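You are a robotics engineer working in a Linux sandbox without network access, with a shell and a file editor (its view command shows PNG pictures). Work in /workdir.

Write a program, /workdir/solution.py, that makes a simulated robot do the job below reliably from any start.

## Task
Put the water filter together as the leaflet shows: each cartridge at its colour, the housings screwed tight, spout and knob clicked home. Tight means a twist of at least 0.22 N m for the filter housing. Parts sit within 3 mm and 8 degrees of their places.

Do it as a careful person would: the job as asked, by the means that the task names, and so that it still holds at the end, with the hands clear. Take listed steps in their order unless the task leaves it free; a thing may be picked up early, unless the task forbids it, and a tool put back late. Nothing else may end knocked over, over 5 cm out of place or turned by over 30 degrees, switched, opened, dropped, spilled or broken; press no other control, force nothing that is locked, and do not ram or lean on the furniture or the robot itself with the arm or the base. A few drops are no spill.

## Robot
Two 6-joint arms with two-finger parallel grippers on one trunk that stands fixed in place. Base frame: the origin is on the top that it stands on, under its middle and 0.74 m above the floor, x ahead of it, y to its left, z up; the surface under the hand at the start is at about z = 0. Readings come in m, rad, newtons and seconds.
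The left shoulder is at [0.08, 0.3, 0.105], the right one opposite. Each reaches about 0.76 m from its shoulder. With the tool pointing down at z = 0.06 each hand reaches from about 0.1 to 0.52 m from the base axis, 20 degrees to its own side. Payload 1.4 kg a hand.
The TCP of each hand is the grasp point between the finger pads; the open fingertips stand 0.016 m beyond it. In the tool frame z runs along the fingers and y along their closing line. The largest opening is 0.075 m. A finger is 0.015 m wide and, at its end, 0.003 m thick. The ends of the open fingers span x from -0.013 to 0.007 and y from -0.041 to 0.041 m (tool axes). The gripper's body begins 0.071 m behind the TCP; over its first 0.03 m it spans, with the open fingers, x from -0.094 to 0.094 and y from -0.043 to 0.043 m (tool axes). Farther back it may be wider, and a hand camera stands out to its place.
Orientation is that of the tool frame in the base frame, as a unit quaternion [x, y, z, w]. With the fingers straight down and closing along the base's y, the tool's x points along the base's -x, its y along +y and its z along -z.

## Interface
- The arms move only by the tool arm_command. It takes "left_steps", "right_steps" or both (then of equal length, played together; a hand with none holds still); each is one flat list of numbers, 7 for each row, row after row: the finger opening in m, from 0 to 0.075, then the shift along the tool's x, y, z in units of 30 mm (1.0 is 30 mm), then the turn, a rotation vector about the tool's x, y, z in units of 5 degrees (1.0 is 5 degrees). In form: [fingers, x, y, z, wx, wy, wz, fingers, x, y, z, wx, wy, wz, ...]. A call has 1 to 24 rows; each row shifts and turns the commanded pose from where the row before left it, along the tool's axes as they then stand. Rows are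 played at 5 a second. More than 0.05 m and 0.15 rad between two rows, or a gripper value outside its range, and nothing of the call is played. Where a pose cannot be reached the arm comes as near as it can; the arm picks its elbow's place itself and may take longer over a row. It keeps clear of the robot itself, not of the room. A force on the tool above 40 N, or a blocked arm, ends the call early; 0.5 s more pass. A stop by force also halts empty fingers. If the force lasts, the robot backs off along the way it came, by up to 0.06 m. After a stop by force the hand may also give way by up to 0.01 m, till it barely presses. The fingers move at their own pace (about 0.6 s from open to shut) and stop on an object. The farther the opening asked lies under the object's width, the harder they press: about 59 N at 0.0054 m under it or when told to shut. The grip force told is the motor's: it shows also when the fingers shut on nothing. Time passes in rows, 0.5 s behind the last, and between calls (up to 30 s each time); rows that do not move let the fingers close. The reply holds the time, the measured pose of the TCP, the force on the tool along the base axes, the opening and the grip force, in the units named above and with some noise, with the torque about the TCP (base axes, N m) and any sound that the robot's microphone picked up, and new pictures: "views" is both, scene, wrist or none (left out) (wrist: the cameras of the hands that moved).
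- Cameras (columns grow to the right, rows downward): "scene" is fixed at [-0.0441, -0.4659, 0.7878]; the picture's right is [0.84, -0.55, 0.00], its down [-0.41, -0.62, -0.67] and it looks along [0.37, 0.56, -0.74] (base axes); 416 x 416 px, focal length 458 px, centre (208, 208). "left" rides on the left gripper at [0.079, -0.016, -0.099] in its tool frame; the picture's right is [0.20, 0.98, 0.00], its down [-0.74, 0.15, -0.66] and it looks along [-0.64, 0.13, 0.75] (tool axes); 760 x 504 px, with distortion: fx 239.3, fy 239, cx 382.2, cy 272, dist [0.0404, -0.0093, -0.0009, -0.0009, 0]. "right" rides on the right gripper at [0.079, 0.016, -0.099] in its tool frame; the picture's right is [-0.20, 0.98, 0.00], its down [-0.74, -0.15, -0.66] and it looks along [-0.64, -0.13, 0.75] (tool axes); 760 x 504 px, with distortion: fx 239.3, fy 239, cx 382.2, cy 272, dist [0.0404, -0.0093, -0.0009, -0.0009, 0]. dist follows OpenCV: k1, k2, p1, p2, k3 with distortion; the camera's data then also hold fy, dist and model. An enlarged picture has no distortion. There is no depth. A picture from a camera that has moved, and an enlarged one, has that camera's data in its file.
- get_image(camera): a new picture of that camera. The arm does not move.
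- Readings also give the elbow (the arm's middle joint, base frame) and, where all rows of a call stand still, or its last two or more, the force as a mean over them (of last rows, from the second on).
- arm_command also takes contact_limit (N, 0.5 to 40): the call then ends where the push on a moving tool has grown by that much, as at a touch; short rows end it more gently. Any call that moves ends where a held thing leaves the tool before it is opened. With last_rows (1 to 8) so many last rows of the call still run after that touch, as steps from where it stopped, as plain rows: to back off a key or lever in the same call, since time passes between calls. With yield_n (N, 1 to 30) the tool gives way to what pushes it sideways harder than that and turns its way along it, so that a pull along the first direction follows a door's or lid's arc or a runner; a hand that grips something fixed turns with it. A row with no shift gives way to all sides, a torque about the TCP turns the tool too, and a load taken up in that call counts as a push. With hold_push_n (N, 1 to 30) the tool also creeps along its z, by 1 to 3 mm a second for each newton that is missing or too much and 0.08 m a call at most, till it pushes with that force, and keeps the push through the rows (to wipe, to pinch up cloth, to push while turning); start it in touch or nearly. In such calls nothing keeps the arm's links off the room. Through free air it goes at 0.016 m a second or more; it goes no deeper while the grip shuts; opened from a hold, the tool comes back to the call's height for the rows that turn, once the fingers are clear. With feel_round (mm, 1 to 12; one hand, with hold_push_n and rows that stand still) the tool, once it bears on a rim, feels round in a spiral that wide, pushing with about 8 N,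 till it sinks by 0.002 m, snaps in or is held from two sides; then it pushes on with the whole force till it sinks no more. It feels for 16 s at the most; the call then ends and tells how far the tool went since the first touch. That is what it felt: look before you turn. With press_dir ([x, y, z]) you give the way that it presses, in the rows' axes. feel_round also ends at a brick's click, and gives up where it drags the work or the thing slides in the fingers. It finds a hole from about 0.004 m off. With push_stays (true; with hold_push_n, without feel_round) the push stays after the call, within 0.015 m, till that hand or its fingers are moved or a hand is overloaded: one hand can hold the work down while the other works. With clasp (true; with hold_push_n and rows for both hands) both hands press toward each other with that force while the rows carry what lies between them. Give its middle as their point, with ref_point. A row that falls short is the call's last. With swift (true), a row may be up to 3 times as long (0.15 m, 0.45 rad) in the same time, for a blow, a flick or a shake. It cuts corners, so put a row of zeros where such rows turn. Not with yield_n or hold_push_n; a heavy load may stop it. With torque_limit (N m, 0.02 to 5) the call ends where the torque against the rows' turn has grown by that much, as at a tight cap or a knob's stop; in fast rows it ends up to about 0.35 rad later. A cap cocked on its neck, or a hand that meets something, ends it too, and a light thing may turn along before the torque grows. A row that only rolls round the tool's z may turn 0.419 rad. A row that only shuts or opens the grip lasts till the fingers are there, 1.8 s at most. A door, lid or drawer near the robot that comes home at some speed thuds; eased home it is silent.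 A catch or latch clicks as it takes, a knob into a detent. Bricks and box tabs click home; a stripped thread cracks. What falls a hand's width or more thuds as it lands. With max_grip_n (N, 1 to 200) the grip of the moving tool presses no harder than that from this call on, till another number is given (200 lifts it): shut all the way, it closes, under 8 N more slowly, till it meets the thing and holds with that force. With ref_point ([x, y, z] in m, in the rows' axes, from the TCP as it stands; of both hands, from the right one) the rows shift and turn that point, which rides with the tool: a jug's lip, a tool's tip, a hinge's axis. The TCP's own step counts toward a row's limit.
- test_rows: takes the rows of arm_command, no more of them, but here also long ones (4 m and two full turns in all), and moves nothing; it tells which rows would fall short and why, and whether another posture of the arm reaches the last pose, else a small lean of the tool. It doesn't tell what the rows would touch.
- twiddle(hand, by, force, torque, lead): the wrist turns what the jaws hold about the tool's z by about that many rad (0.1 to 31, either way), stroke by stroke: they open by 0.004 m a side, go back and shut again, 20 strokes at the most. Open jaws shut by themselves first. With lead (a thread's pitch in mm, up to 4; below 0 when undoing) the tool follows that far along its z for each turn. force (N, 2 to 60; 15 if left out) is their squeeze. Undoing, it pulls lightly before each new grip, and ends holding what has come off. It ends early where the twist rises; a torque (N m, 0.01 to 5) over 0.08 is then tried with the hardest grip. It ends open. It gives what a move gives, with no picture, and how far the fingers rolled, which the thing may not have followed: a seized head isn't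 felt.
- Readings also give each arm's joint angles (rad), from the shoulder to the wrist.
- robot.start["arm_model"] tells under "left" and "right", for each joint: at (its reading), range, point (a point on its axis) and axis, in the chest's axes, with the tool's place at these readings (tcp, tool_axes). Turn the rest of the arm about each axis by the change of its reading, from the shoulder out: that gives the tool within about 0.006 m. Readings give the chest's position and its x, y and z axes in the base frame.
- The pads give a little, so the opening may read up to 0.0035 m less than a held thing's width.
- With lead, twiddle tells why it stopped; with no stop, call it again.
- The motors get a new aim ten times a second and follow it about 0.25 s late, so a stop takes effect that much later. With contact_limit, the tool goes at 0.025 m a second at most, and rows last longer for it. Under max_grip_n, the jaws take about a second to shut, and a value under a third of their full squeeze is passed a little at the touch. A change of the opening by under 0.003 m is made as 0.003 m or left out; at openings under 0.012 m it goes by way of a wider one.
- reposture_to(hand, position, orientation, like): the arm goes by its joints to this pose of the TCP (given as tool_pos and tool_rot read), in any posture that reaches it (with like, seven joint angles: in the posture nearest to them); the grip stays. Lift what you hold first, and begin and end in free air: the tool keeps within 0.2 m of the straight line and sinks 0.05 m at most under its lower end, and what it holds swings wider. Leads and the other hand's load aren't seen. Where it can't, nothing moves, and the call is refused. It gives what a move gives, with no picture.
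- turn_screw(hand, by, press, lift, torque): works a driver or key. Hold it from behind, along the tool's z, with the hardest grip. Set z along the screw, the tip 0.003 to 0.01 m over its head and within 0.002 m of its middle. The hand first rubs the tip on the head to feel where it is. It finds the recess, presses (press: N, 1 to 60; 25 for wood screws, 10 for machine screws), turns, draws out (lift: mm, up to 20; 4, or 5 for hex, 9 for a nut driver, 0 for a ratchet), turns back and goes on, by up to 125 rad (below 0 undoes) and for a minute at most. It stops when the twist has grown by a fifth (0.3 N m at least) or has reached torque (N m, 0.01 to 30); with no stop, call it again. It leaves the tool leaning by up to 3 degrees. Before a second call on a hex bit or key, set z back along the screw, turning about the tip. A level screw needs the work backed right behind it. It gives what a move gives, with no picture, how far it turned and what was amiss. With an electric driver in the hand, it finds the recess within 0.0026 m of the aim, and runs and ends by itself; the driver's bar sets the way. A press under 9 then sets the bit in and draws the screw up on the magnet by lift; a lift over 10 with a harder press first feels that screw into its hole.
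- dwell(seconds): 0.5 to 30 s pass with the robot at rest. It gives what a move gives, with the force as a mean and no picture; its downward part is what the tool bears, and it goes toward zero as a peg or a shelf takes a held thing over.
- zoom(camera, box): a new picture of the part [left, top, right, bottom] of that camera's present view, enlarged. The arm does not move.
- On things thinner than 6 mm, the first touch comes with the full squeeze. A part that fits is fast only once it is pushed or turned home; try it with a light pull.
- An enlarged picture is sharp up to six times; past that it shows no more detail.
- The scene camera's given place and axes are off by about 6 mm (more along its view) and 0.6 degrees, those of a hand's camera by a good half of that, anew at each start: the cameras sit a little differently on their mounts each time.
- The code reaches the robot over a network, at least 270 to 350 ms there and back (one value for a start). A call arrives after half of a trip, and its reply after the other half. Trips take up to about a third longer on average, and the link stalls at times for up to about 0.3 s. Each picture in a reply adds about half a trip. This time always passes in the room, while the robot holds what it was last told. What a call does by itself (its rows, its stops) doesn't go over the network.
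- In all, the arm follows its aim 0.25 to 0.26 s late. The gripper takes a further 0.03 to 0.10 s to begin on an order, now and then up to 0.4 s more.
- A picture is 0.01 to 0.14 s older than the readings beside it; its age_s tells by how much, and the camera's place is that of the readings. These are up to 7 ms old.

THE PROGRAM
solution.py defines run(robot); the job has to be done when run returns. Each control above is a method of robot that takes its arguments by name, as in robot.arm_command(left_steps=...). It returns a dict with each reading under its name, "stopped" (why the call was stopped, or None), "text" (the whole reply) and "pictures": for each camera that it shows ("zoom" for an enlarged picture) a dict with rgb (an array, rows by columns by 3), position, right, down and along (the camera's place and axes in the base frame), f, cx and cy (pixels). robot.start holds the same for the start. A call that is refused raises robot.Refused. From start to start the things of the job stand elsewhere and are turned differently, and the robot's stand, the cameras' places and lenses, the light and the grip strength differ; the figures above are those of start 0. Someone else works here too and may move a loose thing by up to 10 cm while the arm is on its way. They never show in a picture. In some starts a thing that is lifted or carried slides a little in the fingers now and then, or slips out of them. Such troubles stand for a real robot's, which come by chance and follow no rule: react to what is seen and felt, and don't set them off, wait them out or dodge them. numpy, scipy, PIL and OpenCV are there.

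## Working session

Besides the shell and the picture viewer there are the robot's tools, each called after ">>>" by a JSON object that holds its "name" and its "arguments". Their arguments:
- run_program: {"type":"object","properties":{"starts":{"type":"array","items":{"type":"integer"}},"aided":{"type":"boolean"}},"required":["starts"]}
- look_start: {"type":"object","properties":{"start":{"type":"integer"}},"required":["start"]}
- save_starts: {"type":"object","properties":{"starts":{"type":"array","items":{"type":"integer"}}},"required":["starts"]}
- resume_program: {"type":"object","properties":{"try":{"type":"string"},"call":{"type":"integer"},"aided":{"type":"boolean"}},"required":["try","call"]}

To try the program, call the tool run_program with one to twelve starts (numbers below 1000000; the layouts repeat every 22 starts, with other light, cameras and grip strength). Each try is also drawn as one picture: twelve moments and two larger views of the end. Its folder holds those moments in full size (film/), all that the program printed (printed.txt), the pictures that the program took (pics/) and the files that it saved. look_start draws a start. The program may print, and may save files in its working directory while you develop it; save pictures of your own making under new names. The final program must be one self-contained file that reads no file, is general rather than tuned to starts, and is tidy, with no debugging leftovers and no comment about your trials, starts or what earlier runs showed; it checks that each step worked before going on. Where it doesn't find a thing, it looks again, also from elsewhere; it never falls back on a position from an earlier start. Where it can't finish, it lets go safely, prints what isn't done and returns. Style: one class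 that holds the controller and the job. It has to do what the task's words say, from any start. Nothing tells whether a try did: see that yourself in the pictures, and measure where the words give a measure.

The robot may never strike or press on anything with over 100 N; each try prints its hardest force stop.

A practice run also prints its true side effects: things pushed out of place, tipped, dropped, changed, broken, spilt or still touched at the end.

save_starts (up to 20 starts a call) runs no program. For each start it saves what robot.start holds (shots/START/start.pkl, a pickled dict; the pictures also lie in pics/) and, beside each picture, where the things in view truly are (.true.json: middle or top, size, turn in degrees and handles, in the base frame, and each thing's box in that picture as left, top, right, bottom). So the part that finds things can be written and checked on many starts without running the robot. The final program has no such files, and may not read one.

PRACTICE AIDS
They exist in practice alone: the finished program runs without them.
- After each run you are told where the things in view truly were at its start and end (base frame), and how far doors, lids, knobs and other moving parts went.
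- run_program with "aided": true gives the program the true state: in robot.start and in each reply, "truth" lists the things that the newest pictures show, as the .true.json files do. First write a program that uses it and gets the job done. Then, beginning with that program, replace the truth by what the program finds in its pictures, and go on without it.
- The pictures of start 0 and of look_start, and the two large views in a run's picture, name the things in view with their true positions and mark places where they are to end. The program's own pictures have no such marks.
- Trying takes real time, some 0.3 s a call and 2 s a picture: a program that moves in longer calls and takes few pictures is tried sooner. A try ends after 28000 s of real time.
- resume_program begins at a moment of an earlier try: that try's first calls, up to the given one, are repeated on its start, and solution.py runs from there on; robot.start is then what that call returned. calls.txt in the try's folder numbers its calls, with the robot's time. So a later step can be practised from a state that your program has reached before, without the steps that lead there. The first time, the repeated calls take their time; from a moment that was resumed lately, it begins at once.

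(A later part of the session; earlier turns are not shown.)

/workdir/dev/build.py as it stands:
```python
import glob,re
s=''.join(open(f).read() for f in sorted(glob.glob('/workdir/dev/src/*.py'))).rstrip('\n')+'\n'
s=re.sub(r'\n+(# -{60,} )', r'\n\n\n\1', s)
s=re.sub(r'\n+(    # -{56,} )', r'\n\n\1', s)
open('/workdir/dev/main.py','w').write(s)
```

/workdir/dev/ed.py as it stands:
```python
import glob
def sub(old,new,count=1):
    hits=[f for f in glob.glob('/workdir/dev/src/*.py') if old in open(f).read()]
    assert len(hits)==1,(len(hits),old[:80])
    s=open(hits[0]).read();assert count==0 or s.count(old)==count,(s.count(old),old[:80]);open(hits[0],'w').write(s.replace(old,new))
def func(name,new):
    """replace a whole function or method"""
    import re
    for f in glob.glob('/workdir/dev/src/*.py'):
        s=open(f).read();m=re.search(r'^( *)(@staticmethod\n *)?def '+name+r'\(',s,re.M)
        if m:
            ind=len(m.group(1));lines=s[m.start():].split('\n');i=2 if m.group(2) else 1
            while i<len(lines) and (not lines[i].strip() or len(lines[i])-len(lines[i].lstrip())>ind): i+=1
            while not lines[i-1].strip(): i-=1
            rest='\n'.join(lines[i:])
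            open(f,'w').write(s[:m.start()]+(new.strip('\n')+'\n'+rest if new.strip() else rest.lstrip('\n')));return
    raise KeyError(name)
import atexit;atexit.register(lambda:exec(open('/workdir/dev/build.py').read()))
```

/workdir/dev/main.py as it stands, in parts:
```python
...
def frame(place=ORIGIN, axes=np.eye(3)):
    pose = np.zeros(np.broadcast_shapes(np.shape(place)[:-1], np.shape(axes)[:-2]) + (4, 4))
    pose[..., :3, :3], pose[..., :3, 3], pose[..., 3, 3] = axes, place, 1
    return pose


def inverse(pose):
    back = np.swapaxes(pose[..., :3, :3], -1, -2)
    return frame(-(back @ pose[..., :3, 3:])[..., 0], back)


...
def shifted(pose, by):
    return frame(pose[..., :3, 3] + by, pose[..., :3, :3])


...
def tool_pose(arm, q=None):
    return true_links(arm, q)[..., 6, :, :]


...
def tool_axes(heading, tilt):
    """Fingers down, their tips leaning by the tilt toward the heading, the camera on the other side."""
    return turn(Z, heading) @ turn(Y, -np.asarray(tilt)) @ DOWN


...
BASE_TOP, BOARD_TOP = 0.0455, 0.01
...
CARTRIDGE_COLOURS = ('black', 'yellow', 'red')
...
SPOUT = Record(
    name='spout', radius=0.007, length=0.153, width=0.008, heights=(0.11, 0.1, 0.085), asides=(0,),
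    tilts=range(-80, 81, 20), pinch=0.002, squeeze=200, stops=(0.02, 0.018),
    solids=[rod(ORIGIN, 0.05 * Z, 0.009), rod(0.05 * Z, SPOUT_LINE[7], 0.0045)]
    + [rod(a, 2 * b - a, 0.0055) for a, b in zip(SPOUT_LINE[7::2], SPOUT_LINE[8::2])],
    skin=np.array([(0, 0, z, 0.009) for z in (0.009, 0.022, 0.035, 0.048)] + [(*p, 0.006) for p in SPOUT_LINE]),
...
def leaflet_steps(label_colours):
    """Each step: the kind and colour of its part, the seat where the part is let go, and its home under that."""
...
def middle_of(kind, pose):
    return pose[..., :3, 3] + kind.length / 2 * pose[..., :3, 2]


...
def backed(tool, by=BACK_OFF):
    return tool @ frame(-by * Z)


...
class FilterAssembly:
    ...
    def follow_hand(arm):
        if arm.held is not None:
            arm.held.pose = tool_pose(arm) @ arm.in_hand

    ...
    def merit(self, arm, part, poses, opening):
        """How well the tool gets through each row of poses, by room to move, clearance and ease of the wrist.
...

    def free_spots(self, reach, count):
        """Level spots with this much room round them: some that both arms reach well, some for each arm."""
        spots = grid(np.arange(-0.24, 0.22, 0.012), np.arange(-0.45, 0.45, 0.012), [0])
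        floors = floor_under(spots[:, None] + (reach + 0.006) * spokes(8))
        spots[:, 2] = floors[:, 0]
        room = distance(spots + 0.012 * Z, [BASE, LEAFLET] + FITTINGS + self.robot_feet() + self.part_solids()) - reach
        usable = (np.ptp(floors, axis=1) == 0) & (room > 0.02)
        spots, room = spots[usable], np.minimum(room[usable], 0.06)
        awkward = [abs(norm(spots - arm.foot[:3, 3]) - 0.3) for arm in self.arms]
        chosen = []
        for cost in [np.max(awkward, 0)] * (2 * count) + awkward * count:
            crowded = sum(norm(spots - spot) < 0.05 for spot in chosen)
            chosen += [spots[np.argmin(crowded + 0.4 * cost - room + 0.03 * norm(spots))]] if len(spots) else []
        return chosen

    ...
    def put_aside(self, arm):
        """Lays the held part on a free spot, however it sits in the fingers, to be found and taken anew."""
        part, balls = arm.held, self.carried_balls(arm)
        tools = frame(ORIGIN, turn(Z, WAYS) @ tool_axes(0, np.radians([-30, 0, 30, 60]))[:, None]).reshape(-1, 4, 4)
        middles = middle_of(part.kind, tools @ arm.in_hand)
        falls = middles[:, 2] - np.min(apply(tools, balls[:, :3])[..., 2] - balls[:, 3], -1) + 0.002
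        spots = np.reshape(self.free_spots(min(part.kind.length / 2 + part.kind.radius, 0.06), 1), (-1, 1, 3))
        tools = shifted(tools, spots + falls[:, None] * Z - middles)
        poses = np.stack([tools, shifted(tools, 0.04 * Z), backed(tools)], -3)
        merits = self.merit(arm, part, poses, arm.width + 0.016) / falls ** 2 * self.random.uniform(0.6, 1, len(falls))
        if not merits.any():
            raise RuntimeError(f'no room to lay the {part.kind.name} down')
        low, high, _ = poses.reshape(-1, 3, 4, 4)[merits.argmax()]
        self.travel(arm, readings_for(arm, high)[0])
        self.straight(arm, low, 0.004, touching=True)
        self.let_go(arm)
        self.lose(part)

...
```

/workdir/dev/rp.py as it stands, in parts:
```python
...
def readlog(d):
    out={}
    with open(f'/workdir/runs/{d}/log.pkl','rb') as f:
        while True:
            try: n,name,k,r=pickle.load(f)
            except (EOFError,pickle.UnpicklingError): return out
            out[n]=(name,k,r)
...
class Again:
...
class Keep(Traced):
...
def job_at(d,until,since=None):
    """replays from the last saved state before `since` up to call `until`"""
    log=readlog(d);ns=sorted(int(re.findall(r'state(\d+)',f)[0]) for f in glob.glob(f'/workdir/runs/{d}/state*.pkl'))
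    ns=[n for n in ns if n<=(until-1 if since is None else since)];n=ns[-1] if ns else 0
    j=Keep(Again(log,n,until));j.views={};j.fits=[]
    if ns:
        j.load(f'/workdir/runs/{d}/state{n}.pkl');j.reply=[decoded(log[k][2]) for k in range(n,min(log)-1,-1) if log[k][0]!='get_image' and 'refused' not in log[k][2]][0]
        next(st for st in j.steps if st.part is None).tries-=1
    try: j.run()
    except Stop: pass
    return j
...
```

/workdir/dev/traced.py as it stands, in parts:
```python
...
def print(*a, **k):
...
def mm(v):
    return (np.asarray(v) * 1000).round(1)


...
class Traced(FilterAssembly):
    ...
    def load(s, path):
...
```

```bash
cd /workdir/dev; for d in 208 214 220 204 207 209; do echo "== $d"; grep -E "Setback|TRUTH filter spout|take |TEST|LOST|PUT|CLICK|no route" ../runs/056_start$d/trace.txt | cut -c1-150 | head -22; done; grep -A70 "slipped out" ../runs/056_start208/trace.txt | grep -v "measure chrome" | cut -c1-190 | head -70
```

```text
== 208
#43 124s take chrome spout [ 150.3 -159.4   12.6] ax [ -9. -64. 998.] right  tilt 40 at [  0.5  -0.  112.2]
#53 178s   TEST DROP (0.5222161787284848, 0.019799999999999998)
#54 187s   LOST chrome spout [  20.1 -135.7  103.6] ax [  -2.   -4. 1000.]
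Setback: the spout slipped out of the fingers.
#56 188s   TRUTH filter spout [  29. -170.   39.] 106 12.0
#64 238s take chrome spout [  -4.7 -104.2   80.7] ax [  86. -932. -354.] left AWKWARDAWKWARD tilt 135 at [ 0.   8.5 77.9]
Setback: there is no place for the spout.
Setback: there is no place for the spout.
#75 289s PUT ASIDE chrome spout
#81 322s   LOST chrome spout [-174.6  387.    45.2] ax [ 706.  660. -257.]
Setback: no spout can be found.
== 214
#43 122s take chrome spout [ 151.  -159.4   12.4] ax [ -7. -67. 998.] left  tilt 20 at [ 0.3  0.  87.2]
#56 179s   TEST DROP (0.5481326678224244, 0.02)
#57 190s   LOST chrome spout [  20.  -138.   102.3] ax [  -4.   -3. 1000.]
Setback: the spout slipped out of the fingers.
#59 191s   TRUTH filter spout [  44. -228.   18.] 92 176.0
#64 209s take chrome spout [  78.4 -152.4   20.3] ax [ -68. -997.  -46.] left AWKWARDAWKWARD tilt 120 at [ -0.  -10.   55.4]
#66 244s   LOST blue housing [  77.9 -344.9   36.8] ax [223. 975.  -0.]
Setback: something has been moved.
#67 244s take chrome spout [  78.4 -152.4   20.3] ax [ -68. -997.  -46.] right AWKWARDAWKWARD tilt -40 at [-0.  -7.8 92.8]
#108 358s take chrome spout [  19.8 -136.7   45.8] ax [   9.   -8. 1000.] right  tilt 40 at [  0.5  -0.  112.2]
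#127 402s   press 22 [  18.3 -140.8   33.9] ax [   6.   18. 1000.] [0.7, 1.6, 24.6] CLICK
== 220
#43 119s take chrome spout [ 149.5 -158.2   12.7] ax [ 15. -90. 996.] right  tilt 40 at [  0.5  -0.  112.2]
#56 177s   TEST DROP (0.7752691652922022, 0.0196)
#57 186s   LOST chrome spout [  19.8 -137.6  103.5] ax [  -4.   -2. 1000.]
Setback: the spout slipped out of the fingers.
#70 247s take chrome spout [  19.9 -137.7   46.9] ax [  10.   -9. 1000.] left  tilt 40 at [-0.5  0.  87.2]
#86 288s   press 19 [  15.5 -133.5   40.3] ax [  13.  -18. 1000.] [0.8, -0.1, 22.7] CLICK
#87 289s   press 22 [  14.2 -133.1   35.9] ax [  21.  -24. 1000.] [1.3, -0.6, 25.0] CLICK
== 204
#46 145s take chrome spout [ 150.9 -159.2   11.8] ax [ -9. -71. 997.] right  tilt 40 at [  0.5  -0.  112.2]
      no route (0.02, 0.5)
      no route (0.02, 0.1)
      no route (0.01, 0.1)
#57 220s   TEST DROP (0.5664669630202066, 0.019700000000000002)
#58 229s   LOST chrome spout [  20.8 -139.2  102.5] ax [   1.    4. 1000.]
Setback: the spout slipped out of the fingers.
#60 231s   TRUTH filter spout [  59. -205.   18.] 93 -174.0
#63 240s take chrome spout [  76.8 -124.4   27.9] ax [ 129. -987.  -98.] right AWKWARDAWKWARD tilt 80 at [ -0.  -10.7  62.9]
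#124 375s take chrome spout [  20.5 -137.7   47. ] ax [   3.   -3. 1000.] left  tilt 40 at [-0.5  0.  87.2]
#143 422s   press 19 [  16.8 -136.4   38.8] ax [   2.  -13. 1000.] [-0.4, 0.9, 19.4] CLICK
#144 423s   press 22 [  17.5 -134.9   34.1] ax [   6.  -19. 1000.] [0.4, -1.3, 24.9] CLICK
== 207
#45 126s take chrome spout [ 151.  -159.4   11.8] ax [-12. -69. 998.] right  tilt 40 at [  0.5  -0.  112.2]
#54 179s   TEST DROP (0.3173881048767585, 0.019799999999999998)
#55 188s   LOST chrome spout [  19.9 -137.2  102.1] ax [   4.    0. 1000.]
Setback: the spout slipped out of the fingers.
#57 190s   TRUTH filter spout [  74. -239.   37.] 94 -23.0
#67 278s take chrome spout [  79.8 -159.    19.8] ax [-335. -941.  -43.] right AWKWARDAWKWARD tilt -60 at [ 7.1  7.1 89.6]
#130 428s take chrome spout [  20.8 -137.    46.3] ax [  -2.   -9. 1000.] left  tilt 60 at [-0.6 -1.1 86.9]
#157 493s take chrome spout [  20.6 -137.1   47.4] ax [   2.   -6. 1000.] left  tilt 40 at [-0.5  0.  87.2]
#168 525s   press 16 [  21.7 -132.9   42.9] ax [  -6.  -24. 1000.] [-0.6, 0.2, 18.6] CLICK
#169 526s   press 19 [  19.9 -130.9   38.1] ax [  2. -34. 999.] [-0.4, -0.2, 20.8] CLICK
== 209
#40 109s take chrome spout [ 150.4 -159.4   12.5] ax [  0. -70. 998.] left  tilt 40 at [-0.5  0.  87.2]
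#55 168s   TEST DROP (0.3199211496337443, 0.0196)
#56 178s   LOST chrome spout [  18.9 -138.5  101.7] ax [   1.   -0. 1000.]
Setback: the spout slipped out of the fingers.
#58 179s   TRUTH filter spout [ 121. -230.   18.] 93 1.0
#60 185s take chrome spout [  89.7 -153.8   20.9] ax [  32. -999.  -38.] right AWKWARDAWKWARD tilt -40 at [ 3.9  6.8 92.8]
#109 308s take chrome spout [  20.7 -137.2   45.9] ax [   5.    9. 1000.] right  tilt 40 at [  0.5  -0.  112.2]
#132 361s take chrome spout [  20.5 -136.7   46.3] ax [   2.   -5. 1000.] right  tilt 40 at [  0.5  -0.  112.2]
#149 402s   press 22 [  14.7 -139.4   35.4] ax [  16.   15. 1000.] [-0.7, -0.1, 23.9] CLICK
#150 403s   press 25 [  14.3 -138.7   34.7] ax [  12.    7. 1000.] [1.7, 0.8, 28.8] CLICK
Setback: the spout slipped out of the fingers.
#54 187s === recover
#55 188s === step 10 chrome spout try 3
#56 188s   TRUTH filter spout [  29. -170.   39.] 106 12.0
#58 192s   look r 219 0.91 
#62 211s   look l 228 0.93 
#64 238s   look l 165 0.89 
#64 238s take chrome spout [  -4.7 -104.2   80.7] ax [  86. -932. -354.] left AWKWARDAWKWARD tilt 135 at [ 0.   8.5 77.9]
#67 276s   look l 44 0.88 
#72 287s   shut 7.4 55.1
#74 289s   look l 42 0.93 
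        inspect H2 [11, 2, 21] share 0.84 of 43 [  -6.  -104.3   93.2] ax [ 107. -956. -273.] moved [-0.5 -5.  -1.7] yaw 11.7/12.0 ERR [-0.5 -5.2 -2.4] tilt 105.9/107
Setback: there is no place for the spout.
#74 289s === recover
#75 289s   look l 42 0.91 
        inspect H0 [38, 31, 24] share 0.88 of 43 [  -5.6 -103.9   93.2] ax [  98. -958. -269.] moved [-0.4  0.1  0.3] yaw 11.1/12.0 ERR [-0.8 -4.3 -3. ] tilt 105.6/107
Setback: there is no place for the spout.
#75 289s PUT ASIDE chrome spout
#81 322s   LOST chrome spout [-174.6  387.    45.2] ax [ 706.  660. -257.]
#81 322s === step 10 chrome spout try 5
#84 326s   look l 60 0.92 
#86 334s   look l 43 0.72 
#89 362s   look l 166 0.86 
```

```bash
cd /workdir/dev; grep -n "^BOARD\b\|^BOARD =\|^BASE =\|^CLUTTER" main.py; cat > e.py <<'E'
from ed import *
sub("""    def free_spots(self, reach, count):
""","""    def free_spots(self, reach, count, on_board=False):
""")
sub("""        usable = (np.ptp(floors, axis=1) == 0) & (room > 0.02)
""","""        usable = (np.ptp(floors, axis=1) == 0) & (room > 0.02) & (spots[:, 2] >= on_board * BOARD_TOP / 2)
""")
sub("""        spots = np.reshape(self.free_spots(min(part.kind.length / 2 + part.kind.radius, 0.06), 1), (-1, 1, 3))
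        tools = shifted(tools, spots + falls[:, None] * Z - middles)
        poses = np.stack([tools, shifted(tools, 0.04 * Z), backed(tools)], -3)
        merits = self.merit(arm, part, poses, arm.width + 0.016) / falls ** 2 * self.random.uniform(0.6, 1, len(falls))
        if not merits.any():
            raise RuntimeError(f'no room to lay the {part.kind.name} down')
""","""        for on_board in [True] * (part.kind is SPOUT) + [False]:                   # where chrome is easier to find
            spots = self.free_spots(min(part.kind.length / 2 + part.kind.radius, 0.06), 1, on_board)
            lows = shifted(tools, np.reshape(spots, (-1, 1, 3)) + falls[:, None] * Z - middles)
            poses = np.stack([lows, shifted(lows, 0.04 * Z), backed(lows)], -3)
            merits = self.merit(arm, part, poses, arm.width + 0.016) * self.random.uniform(0.6, 1, len(falls))
            if merits.any():
                break
        else:
            raise RuntimeError(f'no room to lay the {part.kind.name} down')
""")
sub("poses.reshape(-1, 3, 4, 4)[merits.argmax()]","poses.reshape(-1, 3, 4, 4)[np.argmax(merits / falls ** 2)]")
E
python e.py; python build.py; awk 'length>120' main.py; cat > l6.py <<'E'
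from rp import *
for d,n in (('056_start208',55),('056_start214',58),('056_start209',57)):
    ns=sorted(int(re.findall(r'state(\d+)',f)[0]) for f in glob.glob(f'/workdir/runs/{d}/state*.pkl'));n=ns[1]
    log=readlog(d);j=Keep(Again(log,n,n));j.views={};j.fits=[];j.load(f'/workdir/runs/{d}/state{n}.pkl')
    sp=[p for p in j.parts if p.kind is SPOUT][0]
    for clean in (0,1):
        if clean:
            steps=leaflet_steps(CARTRIDGE_COLOURS)
            for p in j.parts:
                if p is not sp:
                    st=next(s for s in steps if s.kind is p.kind);steps=[s for s in steps if s is not st];p.pose=st.home
        print(d,clean,[mm(s) for s in j.free_spots(0.06,1,True)])
        for arm in j.arms:
          for tilt in (135,-60):
            sp.awkward=2;arm.held=sp;arm.width=0.008
            arm.in_hand=inverse(frame((0,0,0.07),tool_axes(0,math.radians(tilt))));j.follow_hand(arm)
            class Done(Exception): pass
            def travel(a,q): print('   ',a.name,tilt,mm(middle_of(SPOUT,tool_pose(a,q)@a.in_hand)));raise Done
            j.travel=travel
            try: j.put_aside(arm)
            except Done: pass
            except RuntimeError as e: print(e)
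            arm.held=None;sp.pose=None
    # no spots at all
    j.free_spots=lambda *a:[]
    arm.held=sp;j.follow_hand(arm)
    try: j.put_aside(arm)
    except RuntimeError as e: print(e)
E
python l6.py
```

```text
527:BASE = box((0, 0, (BOARD_TOP + BASE_TOP) / 2), (0.05, 0.165, (BASE_TOP - BOARD_TOP) / 2))
528:BOARD = box((0.0743, -0.0003, BOARD_TOP / 2), (0.165, 0.36, BOARD_TOP / 2))
532:CLUTTER = box((0.05, 0, 0), (0.4, 0.775, 0.125))            # the layer over the table in which loose parts may turn up
056_start208 0 [array([ 168., -258.,   10.]), array([ 168., -258.,   10.]), array([ 168., -258.,   10.]), array([ 168., -294.,   10.])]
#55 0s PUT ASIDE chrome spout
    left 135 [ 168.  -258.   106.6]
#55 0s PUT ASIDE chrome spout
    left -60 [ 168.  -258.    91.5]
#55 0s PUT ASIDE chrome spout
    right 135 [ 168.  -258.   106.6]
#55 0s PUT ASIDE chrome spout
    right -60 [ 168.  -258.    69.4]
056_start208 1 [array([ -24., -270.,   10.]), array([  36., -270.,   10.]), array([ 36., 282.,  10.]), array([  84., -294.,   10.])]
#55 0s PUT ASIDE chrome spout
    left 135 [ -24.  -270.   106.6]
#55 0s PUT ASIDE chrome spout
    left -60 [ 36.  282.   69.4]
#55 0s PUT ASIDE chrome spout
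    right 135 [  84.  -294.   106.6]
#55 0s PUT ASIDE chrome spout
    right -60 [ -24.  -270.    69.4]
#55 0s PUT ASIDE chrome spout
no room to lay the spout down
056_start214 0 []
#58 0s PUT ASIDE chrome spout
    left 135 [ 120.  -450.    96.6]
#58 0s PUT ASIDE chrome spout
    left -60 [-240.   390.    59.4]
#58 0s PUT ASIDE chrome spout
    right 135 [ 120.  -450.    96.6]
#58 0s PUT ASIDE chrome spout
    right -60 [  48.  -438.    59.4]
056_start214 1 [array([ -24., -270.,   10.]), array([  36., -270.,   10.]), array([ 36., 282.,  10.]), array([  84., -294.,   10.])]
#58 0s PUT ASIDE chrome spout
    left 135 [  84.  -294.   106.6]
#58 0s PUT ASIDE chrome spout
    left -60 [ -24.  -270.    69.4]
#58 0s PUT ASIDE chrome spout
    right 135 [  84.  -294.   106.6]
#58 0s PUT ASIDE chrome spout
    right -60 [ -24.  -270.    69.4]
#58 0s PUT ASIDE chrome spout
no room to lay the spout down
056_start209 0 [array([ 168., -258.,   10.]), array([ 168., -258.,   10.]), array([ 168., -258.,   10.]), array([ 168., -294.,   10.])]
#57 0s PUT ASIDE chrome spout
    left 135 [ 168.  -294.   106.6]
#57 0s PUT ASIDE chrome spout
    left -60 [ 168.  -258.    69.4]
#57 0s PUT ASIDE chrome spout
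    right 135 [ 168.  -294.   106.6]
#57 0s PUT ASIDE chrome spout
    right -60 [ 168.  -294.    69.4]
056_start209 1 [array([ -24., -270.,   10.]), array([  36., -270.,   10.]), array([ 36., 282.,  10.]), array([  84., -294.,   10.])]
#57 0s PUT ASIDE chrome spout
    left 135 [  36.  -270.   106.6]
#57 0s PUT ASIDE chrome spout
    left -60 [ 36.  282.   69.4]
#57 0s PUT ASIDE chrome spout
    right 135 [  84.  -294.   106.6]
#57 0s PUT ASIDE chrome spout
    right -60 [ -24.  -270.    69.4]
#57 0s PUT ASIDE chrome spout
no room to lay the spout down
```

```bash
cd /workdir/dev; cp main.py main_057.py; cp -r src src_057; cp main.py ../solution.py; python -m pyflakes main.py 2>/dev/null; python -c "
import importlib.util as u;s=u.spec_from_file_location('s','/workdir/solution.py');m=u.module_from_spec(s);s.loader.exec_module(m);print(m.run)"; sed -n 1,20p main.py; grep -n "print(\|open(\|truth\|pickle" main.py; grep -n "#" main.py | grep -v "# -----" | cut -c1-170
```

```text
<function run at 0x7f005609e2a0>
"""Puts the three-stage water filter together with two soft, roughly calibrated arms.

Places are kept in the frame of the filter base: origin on the table under its middle, y along it
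toward the first stage, z up. The base is the landmark by which cameras and arms are calibrated.
Poses are 4x4 matrices; a part's frame lies in the middle of its lower end, z along its axis.
"""
import math
from itertools import permutations, product
from types import SimpleNamespace as Record

import cv2
import numpy as np
from scipy.spatial.transform import Rotation

X, Y, Z = np.eye(3)
ORIGIN = np.zeros(3)
WAYS, FINE_WAYS = (np.arange(count) * math.tau / count for count in (24, 48))


# ---------------------------------------------------------------- geometry
2082:            print(f'Setback: {setback}.')
2109:        print('Not fitted: ' + ', '.join(undone) + '.' if undone else 'The filter is put together.')
144:FRICTION = np.array([4.5, 11, 10, 6, 6, 5.5]) / 1000        # rad by which each joint trails its aim
145:STIFFNESS = np.array([80, 80, 80, 10, 10, 10])              # N m per rad
150:# Upper arm, forearm and wrist as balls of 0.048 m: their middles in the frames of those links.
157:# What makes an arm lie elsewhere than it reads: for each joint an offset, a gain, bending and play
158:# under gravity, and play against its motion; then shift and turn of the foot and of the camera.
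162:JOINT_SCATTER = 0.002                                       # rad left unexplained by that model
164:# A finger's sections in the tool frame (mm): z, its far edge in x, its thickness. Its near face is x = 7.
167:# The edges of a finger that its own camera sees as the outline (mm).
332:# Weights of red, green and blue whose sum falls from the inside of an edge to its outside.
335:ANY = np.zeros(3)                                           # any change of colour will do
532:CLUTTER = box((0.05, 0, 0), (0.4, 0.775, 0.125))            # the layer over the table in which loose parts may turn up
540:RESTS = np.array([(0.135, y, 0.0145) for y in (0.195, 0.103, 0.011)])       # pairs of rails, for a seal each
552:# Tints: the direction of a colour in the log ratios of red and blue to green, and its least strength.
589:# A part is gripped at one of the heights on its axis, or that far aside of it, with the tool tilted against
590:# it by one of the tilts (degrees), and pinched so far beyond the TCP. On its way down to its seat it is
591:# measured anew at each of the stops.
617:# The ways in which a seal can hang on the rim of its neck.
620:THREAD = 0.0095                                             # how far a housing sinks as it is screwed on
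621:SNAP = 0.002                                                # and the spout as it clicks
622:TIGHT = 0.22                                                # N m
679:        rows[inner & (rows[:, 8] * (eye[2] - rows[:, 2]) > 0), :2] *= 0.865       # seen through the clear wall
770:        if kind is CARTRIDGE:                               # seen end on, it shows only a white cap
1356:        by_colour = kind is not SPOUT or middle_of(kind, part.pose)[2] < 0.03      # chrome stands out only on the board
1552:            gap += 0.0035 * (part.kind is SEAL)             # so thin that the fingertips may touch what it lies on
1675:                aside, down = np.maximum((aside, down), 0.004 * (part.kind is KNOB))    # too small to range well
1739:        for on_board in [True] * (part.kind is SPOUT) + [False]:                   # where chrome is easier to find
```

>>> {"name": "run_program", "arguments": {"starts": [308,310,312,314,315,317,318,319,322,326,321,329]}}

```text
start 308: the program ran to its end; ended at 1554 s after 688 calls; force stops 0; side effects: none; picture: runs/057_start308/film.png
truly, at the start (base frame, m): housing seal middle [0.415, 0.29, 0.021], turned -90.0 degrees; sediment cartridge middle [0.273, 0.345, 0.055], turned -5.0 degrees; housing seal middle [0.415, 0.198, 0.021], turned -90.0 degrees; carbon cartridge middle [0.33, 0.37, 0.055], turned -90.0 degrees; housing seal middle [0.415, 0.106, 0.021], turned -90.0 degrees; ceramic cartridge middle [0.205, 0.399, 0.055], turned 167.0 degrees; filter housing middle [0.245, -0.13, 0.066], turned -90.0 degrees; filter housing middle [0.267, -0.263, 0.037], turned -166.0 degrees; filter housing middle [0.34, -0.175, 0.066], turned -90.0 degrees; filter spout middle [0.43, -0.098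, 0.087], turned -90.0 degrees; flow knob middle [0.474, 0.065, 0.021], turned 41.0 degrees; grey filter board middle [0.355, 0.095, 0.014], turned -90.0 degrees; water filter base middle [0.28, 0.095, 0.046], turned -90.0 degrees; leaflet middle [0.644, 0.077, 0.133], turned -92.0 degrees
truly, at the end (base frame, m): housing seal middle [0.279, 0.052, 0.048], turned -112.0 degrees; sediment cartridge middle [0.279, 0.216, 0.107], turned -50.0 degrees; housing seal middle [0.28, 0.216, 0.048], turned -38.0 degrees; carbon cartridge middle [0.279, 0.134, 0.107], turned -150.0 degrees; housing seal middle [0.28, 0.133, 0.048], turned -52.0 degrees; ceramic cartridge middle [0.279, 0.052, 0.107], turned 61.0 degrees; filter housing middle [0.28, 0.216, 0.106], turned -54.0 degrees; filter housing middle [0.28, 0.052, 0.106], turned -141.0 degrees; filter housing middle [0.28, 0.134, 0.106], turned -55.0 degrees; filter spout middle [0.299, -0.072, 0.125], turned -91.0 degrees; flow knob middle [0.254, -0.018, 0.06], turned 159.0 degrees; water filter base middle [0.28, 0.096, 0.046], turned -90.0 degrees; grey filter board middle [0.355, 0.095, 0.014], turned -90.0 degrees; leaflet middle [0.644, 0.077, 0.133], turned -92.0 degrees
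The filter is put together.

start 310: the program ran to its end; ended at 1792 s after 811 calls; force stops 0; side effects: none; picture: runs/057_start310/film.png
truly, at the start (base frame, m): housing seal middle [0.365, 0.29, 0.021], turned -90.0 degrees; sediment cartridge middle [0.154, 0.349, 0.055], turned 50.0 degrees; housing seal middle [0.365, 0.198, 0.021], turned -90.0 degrees; carbon cartridge middle [0.355, 0.386, 0.055], turned 53.0 degrees; housing seal middle [0.365, 0.106, 0.021], turned -90.0 degrees; ceramic cartridge middle [0.251, 0.442, 0.055], turned -25.0 degrees; filter housing middle [0.167, -0.122, 0.037], turned 122.0 degrees; filter housing middle [0.193, -0.248, 0.037], turned 127.0 degrees; filter housing middle [0.29, -0.175, 0.066], turned -90.0 degrees; filter spout middle [0.38, -0.099, 0.087], turned -90.0 degrees; flow knob middle [0.431, 0.001, 0.021], turned -86.0 degrees; grey filter board middle [0.305, 0.095, 0.014], turned -90.0 degrees; water filter base middle [0.23, 0.095, 0.046], turned -90.0 degrees; leaflet middle [0.592, 0.075, 0.133], turned -92.0 degrees
truly, at the end (base frame, m): housing seal middle [0.229, 0.052, 0.048], turned -68.0 degrees; sediment cartridge middle [0.23, 0.216, 0.107], turned -41.0 degrees; housing seal middle [0.23, 0.217, 0.048], turned -50.0 degrees; carbon cartridge middle [0.229, 0.134, 0.107], turned -7.0 degrees; housing seal middle [0.23, 0.135, 0.048], turned -66.0 degrees; ceramic cartridge middle [0.229, 0.053, 0.107], turned -115.0 degrees; filter housing middle [0.23, 0.052, 0.106], turned -35.0 degrees; filter housing middle [0.23, 0.134, 0.106], turned -155.0 degrees; filter housing middle [0.23, 0.216, 0.106], turned -53.0 degrees; filter spout middle [0.249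, -0.071, 0.125], turned -90.0 degrees; flow knob middle [0.204, -0.018, 0.06], turned -42.0 degrees; water filter base middle [0.23, 0.096, 0.046], turned -90.0 degrees; grey filter board middle [0.305, 0.095, 0.014], turned -90.0 degrees; leaflet middle [0.592, 0.075, 0.133], turned -92.0 degrees
The filter is put together.

start 312: the program ran to its end; ended at 1787 s after 790 calls; force stops 0; side effects: none; picture: runs/057_start312/film.png
truly, at the start (base frame, m): housing seal middle [0.415, 0.34, 0.021], turned -90.0 degrees; housing seal middle [0.415, 0.248, 0.021], turned -90.0 degrees; carbon cartridge middle [0.33, 0.42, 0.055], turned -90.0 degrees; housing seal middle [0.415, 0.156, 0.021], turned -90.0 degrees; ceramic cartridge middle [0.217, 0.462, 0.055], turned -168.0 degrees; filter housing middle [0.245, -0.08, 0.066], turned -90.0 degrees; filter housing middle [0.251, -0.206, 0.037], turned -173.0 degrees; filter housing middle [0.303, -0.102, 0.037], turned 175.0 degrees; filter spout middle [0.43, -0.048, 0.087], turned -90.0 degrees; flow knob middle [0.38, 0.074, 0.021], turned -29.0 degrees; grey filter board middle [0.355, 0.145, 0.014], turned -90.0 degrees; water filter base middle [0.28, 0.145, 0.046], turned -90.0 degrees; leaflet middle [0.644, 0.106, 0.133], turned -87.0 degrees
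truly, at the end (base frame, m): housing seal middle [0.28, 0.101, 0.048], turned 96.0 degrees; sediment cartridge middle [0.279, 0.266, 0.107], turned 74.0 degrees; housing seal middle [0.28, 0.266, 0.048], turned -20.0 degrees; carbon cartridge middle [0.28, 0.184, 0.107], turned -150.0 degrees; housing seal middle [0.279, 0.184, 0.048], turned -32.0 degrees; ceramic cartridge middle [0.279, 0.102, 0.107], turned 99.0 degrees; filter housing middle [0.28, 0.266, 0.106], turned -38.0 degrees; filter housing middle [0.28, 0.102, 0.106], turned -140.0 degrees; filter housing middle [0.28, 0.184, 0.106], turned 33.0 degrees; filter spout middle [0.299, -0.021, 0.125], turned -91.0 degrees; flow knob middle [0.254, 0.032, 0.06], turned -119.0 degrees; water filter base middle [0.28, 0.146, 0.046], turned -90.0 degrees; grey filter board middle [0.355, 0.145, 0.014], turned -90.0 degrees; leaflet middle [0.644, 0.106, 0.133], turned -87.0 degrees
The filter is put together.

start 314: the program ran to its end; ended at 2003 s after 885 calls; force stops 0; side effects: none; picture: runs/057_start314/film.png
truly, at the start (base frame, m): housing seal middle [0.415, 0.24, 0.021], turned -90.0 degrees; sediment cartridge middle [0.216, 0.265, 0.055], turned -149.0 degrees; housing seal middle [0.415, 0.148, 0.021], turned -90.0 degrees; carbon cartridge middle [0.353, 0.317, 0.055], turned -36.0 degrees; housing seal middle [0.415, 0.056, 0.021], turned -90.0 degrees; ceramic cartridge middle [0.278, 0.394, 0.055], turned -120.0 degrees; filter housing middle [0.245, -0.18, 0.066], turned -90.0 degrees; filter housing middle [0.236, -0.31, 0.037], turned 157.0 degrees; filter housing middle [0.363, -0.29, 0.037], turned -57.0 degrees; filter spout middle [0.43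, -0.149, 0.087], turned -90.0 degrees; flow knob middle [0.414, -0.009, 0.021], turned -177.0 degrees; grey filter board middle [0.355, 0.045, 0.014], turned -90.0 degrees; water filter base middle [0.28, 0.045, 0.046], turned -90.0 degrees; leaflet middle [0.643, 0.042, 0.133], turned -89.0 degrees
truly, at the end (base frame, m): housing seal middle [0.28, 0.002, 0.048], turned -63.0 degrees; sediment cartridge middle [0.28, 0.166, 0.107], turned 165.0 degrees; housing seal middle [0.281, 0.166, 0.048], turned -35.0 degrees; carbon cartridge middle [0.279, 0.084, 0.107], turned -81.0 degrees; housing seal middle [0.281, 0.084, 0.048], turned -49.0 degrees; ceramic cartridge middle [0.279, 0.002, 0.107], turned 165.0 degrees; filter housing middle [0.28, 0.166, 0.106], turned -94.0 degrees; filter housing middle [0.28, 0.084, 0.106], turned -26.0 degrees; filter housing middle [0.279, 0.002, 0.106], turned -82.0 degrees; filter spout middle [0.298, -0.121, 0.125], turned -90.0 degrees; flow knob middle [0.252, -0.068, 0.06], turned -147.0 degrees; water filter base middle [0.279, 0.046, 0.046], turned -90.0 degrees; grey filter board middle [0.355, 0.045, 0.014], turned -90.0 degrees
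The filter is put together.

start 315: the program ran to its end; ended at 1651 s after 726 calls; force stops 0; side effects: none; picture: runs/057_start315/film.png
truly, at the start (base frame, m): housing seal middle [0.415, 0.34, 0.021], turned -90.0 degrees; sediment cartridge middle [0.305, 0.391, 0.055], turned 65.0 degrees; housing seal middle [0.415, 0.248, 0.021], turned -90.0 degrees; carbon cartridge middle [0.367, 0.42, 0.055], turned -81.0 degrees; housing seal middle [0.415, 0.156, 0.021], turned -90.0 degrees; ceramic cartridge middle [0.23, 0.481, 0.055], turned -56.0 degrees; filter housing middle [0.245, -0.08, 0.066], turned -90.0 degrees; filter housing middle [0.29, -0.222, 0.036], turned -28.0 degrees; filter housing middle [0.325, -0.108, 0.037], turned -164.0 degrees; filter spout middle [0.43, -0.048, 0.087], turned -90.0 degrees; flow knob middle [0.451, 0.085, 0.021], turned -22.0 degrees; water filter base middle [0.28, 0.145, 0.046], turned -90.0 degrees; grey filter board middle [0.355, 0.145, 0.014], turned -90.0 degrees
truly, at the end (base frame, m): housing seal middle [0.279, 0.102, 0.048], turned 125.0 degrees; sediment cartridge middle [0.278, 0.266, 0.107], turned 51.0 degrees; housing seal middle [0.278, 0.266, 0.048], turned -20.0 degrees; carbon cartridge middle [0.278, 0.184, 0.107], turned -126.0 degrees; housing seal middle [0.279, 0.184, 0.048], turned -31.0 degrees; ceramic cartridge middle [0.279, 0.102, 0.107], turned -146.0 degrees; filter housing middle [0.278, 0.265, 0.106], turned -53.0 degrees; filter housing middle [0.279, 0.183, 0.106], turned -106.0 degrees; filter housing middle [0.279, 0.101, 0.106], turned -11.0 degrees; filter spout middle [0.3, -0.022, 0.125], turned -90.0 degrees; flow knob middle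 [0.253, 0.031, 0.06], turned -9.0 degrees; water filter base middle [0.279, 0.145, 0.046], turned -90.0 degrees; grey filter board middle [0.355, 0.145, 0.014], turned -90.0 degrees; leaflet middle [0.642, 0.108, 0.133], turned -90.0 degrees
The filter is put together.

start 317: the program ran to its end; ended at 1819 s after 864 calls; force stops 0; side effects: none; picture: runs/057_start317/film.png
truly, at the start (base frame, m): housing seal middle [0.415, 0.34, 0.021], turned -90.0 degrees; sediment cartridge middle [0.275, 0.401, 0.055], turned -128.0 degrees; housing seal middle [0.415, 0.248, 0.021], turned -90.0 degrees; carbon cartridge middle [0.379, 0.46, 0.055], turned 152.0 degrees; housing seal middle [0.415, 0.156, 0.021], turned -90.0 degrees; ceramic cartridge middle [0.291, 0.559, 0.017], turned -179.0 degrees; filter housing middle [0.245, -0.08, 0.066], turned -90.0 degrees; filter housing middle [0.262, -0.18, 0.037], turned -97.0 degrees; filter housing middle [0.386, -0.133, 0.037], turned -14.0 degrees; filter spout middle [0.43, -0.048, 0.087], turned -90.0 degrees; flow knob middle [0.448, 0.089, 0.021], turned -81.0 degrees; water filter base middle [0.28, 0.145, 0.046], turned -90.0 degrees; grey filter board middle [0.355, 0.145, 0.014], turned -90.0 degrees
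truly, at the end (base frame, m): housing seal middle [0.279, 0.102, 0.048], turned 150.0 degrees; sediment cartridge middle [0.279, 0.265, 0.107], turned -157.0 degrees; housing seal middle [0.279, 0.265, 0.048], turned -17.0 degrees; carbon cartridge middle [0.279, 0.183, 0.107], turned 96.0 degrees; housing seal middle [0.278, 0.183, 0.048], turned -28.0 degrees; ceramic cartridge middle [0.278, 0.102, 0.107], turned 106.0 degrees; filter housing middle [0.279, 0.265, 0.106], turned -40.0 degrees; filter housing middle [0.279, 0.183, 0.106], turned 130.0 degrees; filter housing middle [0.279, 0.101, 0.106], turned -109.0 degrees; filter spout middle [0.298, -0.022, 0.125], turned -91.0 degrees; flow knob middle [0.252, 0.031, 0.06], turned -51.0 degrees; water filter base middle [0.279, 0.145, 0.046], turned -90.0 degrees; grey filter board middle [0.355, 0.145, 0.014], turned -90.0 degrees; leaflet middle [0.642, 0.16, 0.133], turned -89.0 degrees
Setback: the spout slipped out of the fingers.
The filter is put together.

start 318: the program ran to its end; ended at 1516 s after 706 calls; force stops 0; side effects: none; picture: runs/057_start318/film.png
truly, at the start (base frame, m): housing seal middle [0.415, 0.34, 0.021], turned -90.0 degrees; sediment cartridge middle [0.194, 0.387, 0.055], turned 92.0 degrees; housing seal middle [0.415, 0.248, 0.021], turned -90.0 degrees; carbon cartridge middle [0.311, 0.44, 0.055], turned -108.0 degrees; housing seal middle [0.415, 0.156, 0.021], turned -90.0 degrees; ceramic cartridge middle [0.226, 0.483, 0.055], turned -138.0 degrees; filter housing middle [0.245, -0.08, 0.066], turned -90.0 degrees; filter housing middle [0.251, -0.135, 0.037], turned 111.0 degrees; filter housing middle [0.34, -0.125, 0.066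], turned -90.0 degrees; filter spout middle [0.43, -0.048, 0.087], turned -90.0 degrees; flow knob middle [0.484, 0.029, 0.021], turned -72.0 degrees; water filter base middle [0.28, 0.145, 0.046], turned -90.0 degrees; grey filter board middle [0.355, 0.145, 0.014], turned -90.0 degrees
truly, at the end (base frame, m): housing seal middle [0.28, 0.102, 0.048], turned 150.0 degrees; sediment cartridge middle [0.279, 0.266, 0.107], turned 1.0 degrees; housing seal middle [0.279, 0.266, 0.048], turned -16.0 degrees; carbon cartridge middle [0.279, 0.184, 0.107], turned -167.0 degrees; housing seal middle [0.28, 0.184, 0.048], turned -35.0 degrees; ceramic cartridge middle [0.28, 0.102, 0.107], turned 132.0 degrees; filter housing middle [0.279, 0.265, 0.106], turned -38.0 degrees; filter housing middle [0.279, 0.101, 0.106], turned -10.0 degrees; filter housing middle [0.279, 0.183, 0.106], turned -66.0 degrees; filter spout middle [0.299, -0.022, 0.125], turned -90.0 degrees; flow knob middle [0.253, 0.031, 0.06], turned 19.0 degrees; water filter base middle [0.279, 0.145, 0.046], turned -90.0 degrees; grey filter board middle [0.355, 0.145, 0.014], turned -90.0 degrees; leaflet middle [0.639, 0.175, 0.133], turned -91.0 degrees
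The filter is put together.

start 319: the program ran to its end; ended at 1709 s after 746 calls; force stops 0; side effects: none; picture: runs/057_start319/film.png
truly, at the start (base frame, m): housing seal middle [0.415, 0.34, 0.021], turned -90.0 degrees; sediment cartridge middle [0.311, 0.371, 0.055], turned 77.0 degrees; housing seal middle [0.415, 0.248, 0.021], turned -90.0 degrees; carbon cartridge middle [0.343, 0.438, 0.055], turned 135.0 degrees; housing seal middle [0.415, 0.156, 0.021], turned -90.0 degrees; filter housing middle [0.173, -0.116, 0.035], turned -118.0 degrees; filter housing middle [0.129, -0.195, 0.027], turned -179.0 degrees; filter housing middle [0.34, -0.125, 0.066], turned -90.0 degrees; filter spout middle [0.43, -0.048, 0.087], turned -90.0 degrees; flow knob middle [0.377, 0.057, 0.021], turned -107.0 degrees; grey filter board middle [0.355, 0.145, 0.014], turned -90.0 degrees; water filter base middle [0.28, 0.145, 0.046], turned -90.0 degrees; leaflet middle [0.653, 0.121, 0.133], turned -90.0 degrees
truly, at the end (base frame, m): housing seal middle [0.279, 0.101, 0.048], turned -49.0 degrees; sediment cartridge middle [0.279, 0.265, 0.107], turned 32.0 degrees; housing seal middle [0.281, 0.265, 0.048], turned -21.0 degrees; carbon cartridge middle [0.279, 0.183, 0.107], turned 76.0 degrees; housing seal middle [0.279, 0.183, 0.048], turned -39.0 degrees; ceramic cartridge middle [0.279, 0.102, 0.107], turned 171.0 degrees; filter housing middle [0.28, 0.183, 0.106], turned -28.0 degrees; filter housing middle [0.28, 0.101, 0.106], turned 16.0 degrees; filter housing middle [0.28, 0.265, 0.106], turned -55.0 degrees; filter spout middle [0.3, -0.022, 0.125], turned -90.0 degrees; flow knob middle [0.254, 0.031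, 0.06], turned -166.0 degrees; water filter base middle [0.28, 0.145, 0.046], turned -90.0 degrees; grey filter board middle [0.355, 0.145, 0.014], turned -90.0 degrees; leaflet middle [0.653, 0.121, 0.133], turned -90.0 degrees
The filter is put together.

start 322: the program ran to its end; ended at 2331 s after 1051 calls; force stops 0; side effects: none; picture: runs/057_start322/film.png
truly, at the start (base frame, m): housing seal middle [0.415, 0.24, 0.021], turned -90.0 degrees; sediment cartridge middle [0.27, 0.265, 0.055], turned 117.0 degrees; housing seal middle [0.415, 0.148, 0.021], turned -90.0 degrees; carbon cartridge middle [0.378, 0.321, 0.055], turned 76.0 degrees; housing seal middle [0.415, 0.056, 0.021], turned -90.0 degrees; ceramic cartridge middle [0.226, 0.367, 0.055], turned 85.0 degrees; filter housing middle [0.245, -0.18, 0.066], turned -90.0 degrees; filter housing middle [0.169, -0.255, 0.034], turned -130.0 degrees; filter housing middle [0.302, -0.195, 0.037], turned 144.0 degrees; filter spout middle [0.43, -0.148, 0.087], turned -90.0 degrees; flow knob middle [0.509, -0.069, 0.021], turned 180.0 degrees; grey filter board middle [0.355, 0.045, 0.014], turned -90.0 degrees; water filter base middle [0.28, 0.045, 0.046], turned -90.0 degrees; leaflet middle [0.638, 0.055, 0.133], turned -90.0 degrees
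truly, at the end (base frame, m): housing seal middle [0.281, 0.002, 0.048], turned -61.0 degrees; sediment cartridge middle [0.28, 0.165, 0.107], turned 103.0 degrees; housing seal middle [0.28, 0.164, 0.048], turned -66.0 degrees; carbon cartridge middle [0.279, 0.084, 0.107], turned 31.0 degrees; housing seal middle [0.28, 0.084, 0.048], turned -97.0 degrees; ceramic cartridge middle [0.28, 0.002, 0.107], turned -19.0 degrees; filter housing middle [0.28, 0.165, 0.106], turned -41.0 degrees; filter housing middle [0.28, 0.083, 0.106], turned -125.0 degrees; filter housing middle [0.28, 0.001, 0.106], turned 14.0 degrees; filter spout middle [0.3, -0.122, 0.125], turned -90.0 degrees; flow knob middle [0.254, -0.069, 0.06], turned -120.0 degrees; water filter base middle [0.28, 0.045, 0.046], turned -90.0 degrees; grey filter board middle [0.355, 0.045, 0.014], turned -90.0 degrees; leaflet middle [0.638, 0.055, 0.133], turned -90.0 degrees
The filter is put together.

start 326: the program ran to its end; ended at 1691 s after 757 calls; force stops 0; side effects: none; picture: runs/057_start326/film.png
truly, at the start (base frame, m): housing seal middle [0.415, 0.34, 0.021], turned -90.0 degrees; sediment cartridge middle [0.265, 0.411, 0.055], turned 110.0 degrees; housing seal middle [0.415, 0.248, 0.021], turned -90.0 degrees; carbon cartridge middle [0.397, 0.434, 0.055], turned -70.0 degrees; housing seal middle [0.415, 0.156, 0.021], turned -90.0 degrees; ceramic cartridge middle [0.231, 0.486, 0.055], turned 165.0 degrees; filter housing middle [0.203, -0.07, 0.037], turned 157.0 degrees; filter housing middle [0.272, -0.207, 0.037], turned -134.0 degrees; filter housing middle [0.34, -0.125, 0.066], turned -90.0 degrees; filter spout middle [0.43,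 -0.049, 0.087], turned -90.0 degrees; flow knob middle [0.491, 0.008, 0.021], turned -31.0 degrees; grey filter board middle [0.355, 0.145, 0.014], turned -90.0 degrees; water filter base middle [0.28, 0.145, 0.046], turned -90.0 degrees; leaflet middle [0.649, 0.145, 0.133], turned -90.0 degrees
truly, at the end (base frame, m): housing seal middle [0.279, 0.101, 0.048], turned -48.0 degrees; sediment cartridge middle [0.279, 0.265, 0.107], turned 64.0 degrees; housing seal middle [0.28, 0.264, 0.048], turned -21.0 degrees; carbon cartridge middle [0.279, 0.183, 0.107], turned -130.0 degrees; housing seal middle [0.279, 0.182, 0.048], turned -34.0 degrees; ceramic cartridge middle [0.279, 0.101, 0.107], turned 75.0 degrees; filter housing middle [0.279, 0.101, 0.106], turned 120.0 degrees; filter housing middle [0.279, 0.183, 0.106], turned -119.0 degrees; filter housing middle [0.28, 0.265, 0.106], turned -39.0 degrees; filter spout middle [0.299, -0.022, 0.125], turned -90.0 degrees; flow knob middle [0.253, 0.031, 0.06], turned 104.0 degrees; water filter base middle [0.279, 0.145, 0.046], turned -90.0 degrees; grey filter board middle [0.355, 0.145, 0.014], turned -90.0 degrees; leaflet middle [0.649, 0.145, 0.133], turned -90.0 degrees
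The filter is put together.

start 321: the program ran to its end; ended at 1910 s after 823 calls; force stops 0; side effects: none; picture: runs/057_start321/film.png
truly, at the start (base frame, m): housing seal middle [0.415, 0.29, 0.021], turned -90.0 degrees; sediment cartridge middle [0.265, 0.32, 0.055], turned 105.0 degrees; housing seal middle [0.415, 0.198, 0.021], turned -90.0 degrees; carbon cartridge middle [0.33, 0.37, 0.055], turned -90.0 degrees; housing seal middle [0.415, 0.106, 0.021], turned -90.0 degrees; ceramic cartridge middle [0.116, 0.424, 0.018], turned -102.0 degrees; filter housing middle [0.246, -0.155, 0.037], turned -142.0 degrees; filter housing middle [0.2, -0.255, 0.037], turned 56.0 degrees; filter housing middle [0.356, -0.231, 0.037], turned -82.0 degrees; filter spout middle [0.43, -0.098, 0.087], turned -90.0 degrees; flow knob middle [0.452, 0.045, 0.021], turned 38.0 degrees; grey filter board middle [0.355, 0.095, 0.014], turned -90.0 degrees; water filter base middle [0.28, 0.095, 0.046], turned -90.0 degrees; leaflet middle [0.649, 0.095, 0.133], turned -90.0 degrees
truly, at the end (base frame, m): housing seal middle [0.279, 0.051, 0.048], turned -46.0 degrees; sediment cartridge middle [0.279, 0.216, 0.107], turned 90.0 degrees; housing seal middle [0.28, 0.216, 0.048], turned -17.0 degrees; carbon cartridge middle [0.279, 0.133, 0.107], turned -134.0 degrees; housing seal middle [0.281, 0.134, 0.048], turned -47.0 degrees; ceramic cartridge middle [0.279, 0.052, 0.107], turned -97.0 degrees; filter housing middle [0.28, 0.215, 0.106], turned -172.0 degrees; filter housing middle [0.279, 0.051, 0.106], turned -9.0 degrees; filter housing middle [0.279, 0.133, 0.106], turned -115.0 degrees; filter spout middle [0.299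, -0.072, 0.125], turned -90.0 degrees; flow knob middle [0.253, -0.019, 0.06], turned 52.0 degrees; water filter base middle [0.279, 0.095, 0.046], turned -90.0 degrees; grey filter board middle [0.355, 0.095, 0.014], turned -90.0 degrees; leaflet middle [0.649, 0.095, 0.133], turned -90.0 degrees
Setback: the housing met something on its way down.
The filter is put together.

start 329: the program ran to its end; ended at 1643 s after 716 calls; force stops 0; side effects: none; picture: runs/057_start329/film.png
truly, at the start (base frame, m): housing seal middle [0.365, 0.29, 0.021], turned -90.0 degrees; sediment cartridge middle [0.175, 0.344, 0.055], turned -119.0 degrees; housing seal middle [0.365, 0.198, 0.021], turned -90.0 degrees; carbon cartridge middle [0.28, 0.37, 0.055], turned -90.0 degrees; housing seal middle [0.365, 0.106, 0.021], turned -90.0 degrees; ceramic cartridge middle [0.215, 0.425, 0.055], turned -68.0 degrees; filter housing middle [0.195, -0.13, 0.066], turned -90.0 degrees; filter housing middle [0.175, -0.235, 0.037], turned -116.0 degrees; filter housing middle [0.29, -0.175, 0.066], turned -90.0 degrees; filter spout middle [0.38, -0.098, 0.087], turned -90.0 degrees; flow knob middle [0.322, -0.054, 0.021], turned -13.0 degrees; water filter base middle [0.23, 0.095, 0.046], turned -90.0 degrees; grey filter board middle [0.305, 0.095, 0.014], turned -90.0 degrees; leaflet middle [0.59, 0.11, 0.133], turned -88.0 degrees
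truly, at the end (base frame, m): housing seal middle [0.229, 0.052, 0.048], turned -113.0 degrees; sediment cartridge middle [0.229, 0.215, 0.107], turned 161.0 degrees; housing seal middle [0.228, 0.215, 0.048], turned -49.0 degrees; carbon cartridge middle [0.228, 0.134, 0.107], turned -150.0 degrees; housing seal middle [0.229, 0.133, 0.048], turned -63.0 degrees; ceramic cartridge middle [0.229, 0.052, 0.107], turned 168.0 degrees; filter housing middle [0.229, 0.215, 0.106], turned -38.0 degrees; filter housing middle [0.229, 0.051, 0.106], turned -50.0 degrees; filter housing middle [0.229, 0.133, 0.106], turned -99.0 degrees; filter spout middle [0.249, -0.072, 0.125], turned -90.0 degrees; flow knob middle [0.203, -0.019, 0.06], turned -174.0 degrees; water filter base middle [0.229, 0.095, 0.046], turned -90.0 degrees; grey filter board middle [0.305, 0.095, 0.014], turned -90.0 degrees; leaflet middle [0.59, 0.11, 0.133], turned -88.0 degrees
Setback: the knob is not where it was.
The filter is put together.
```

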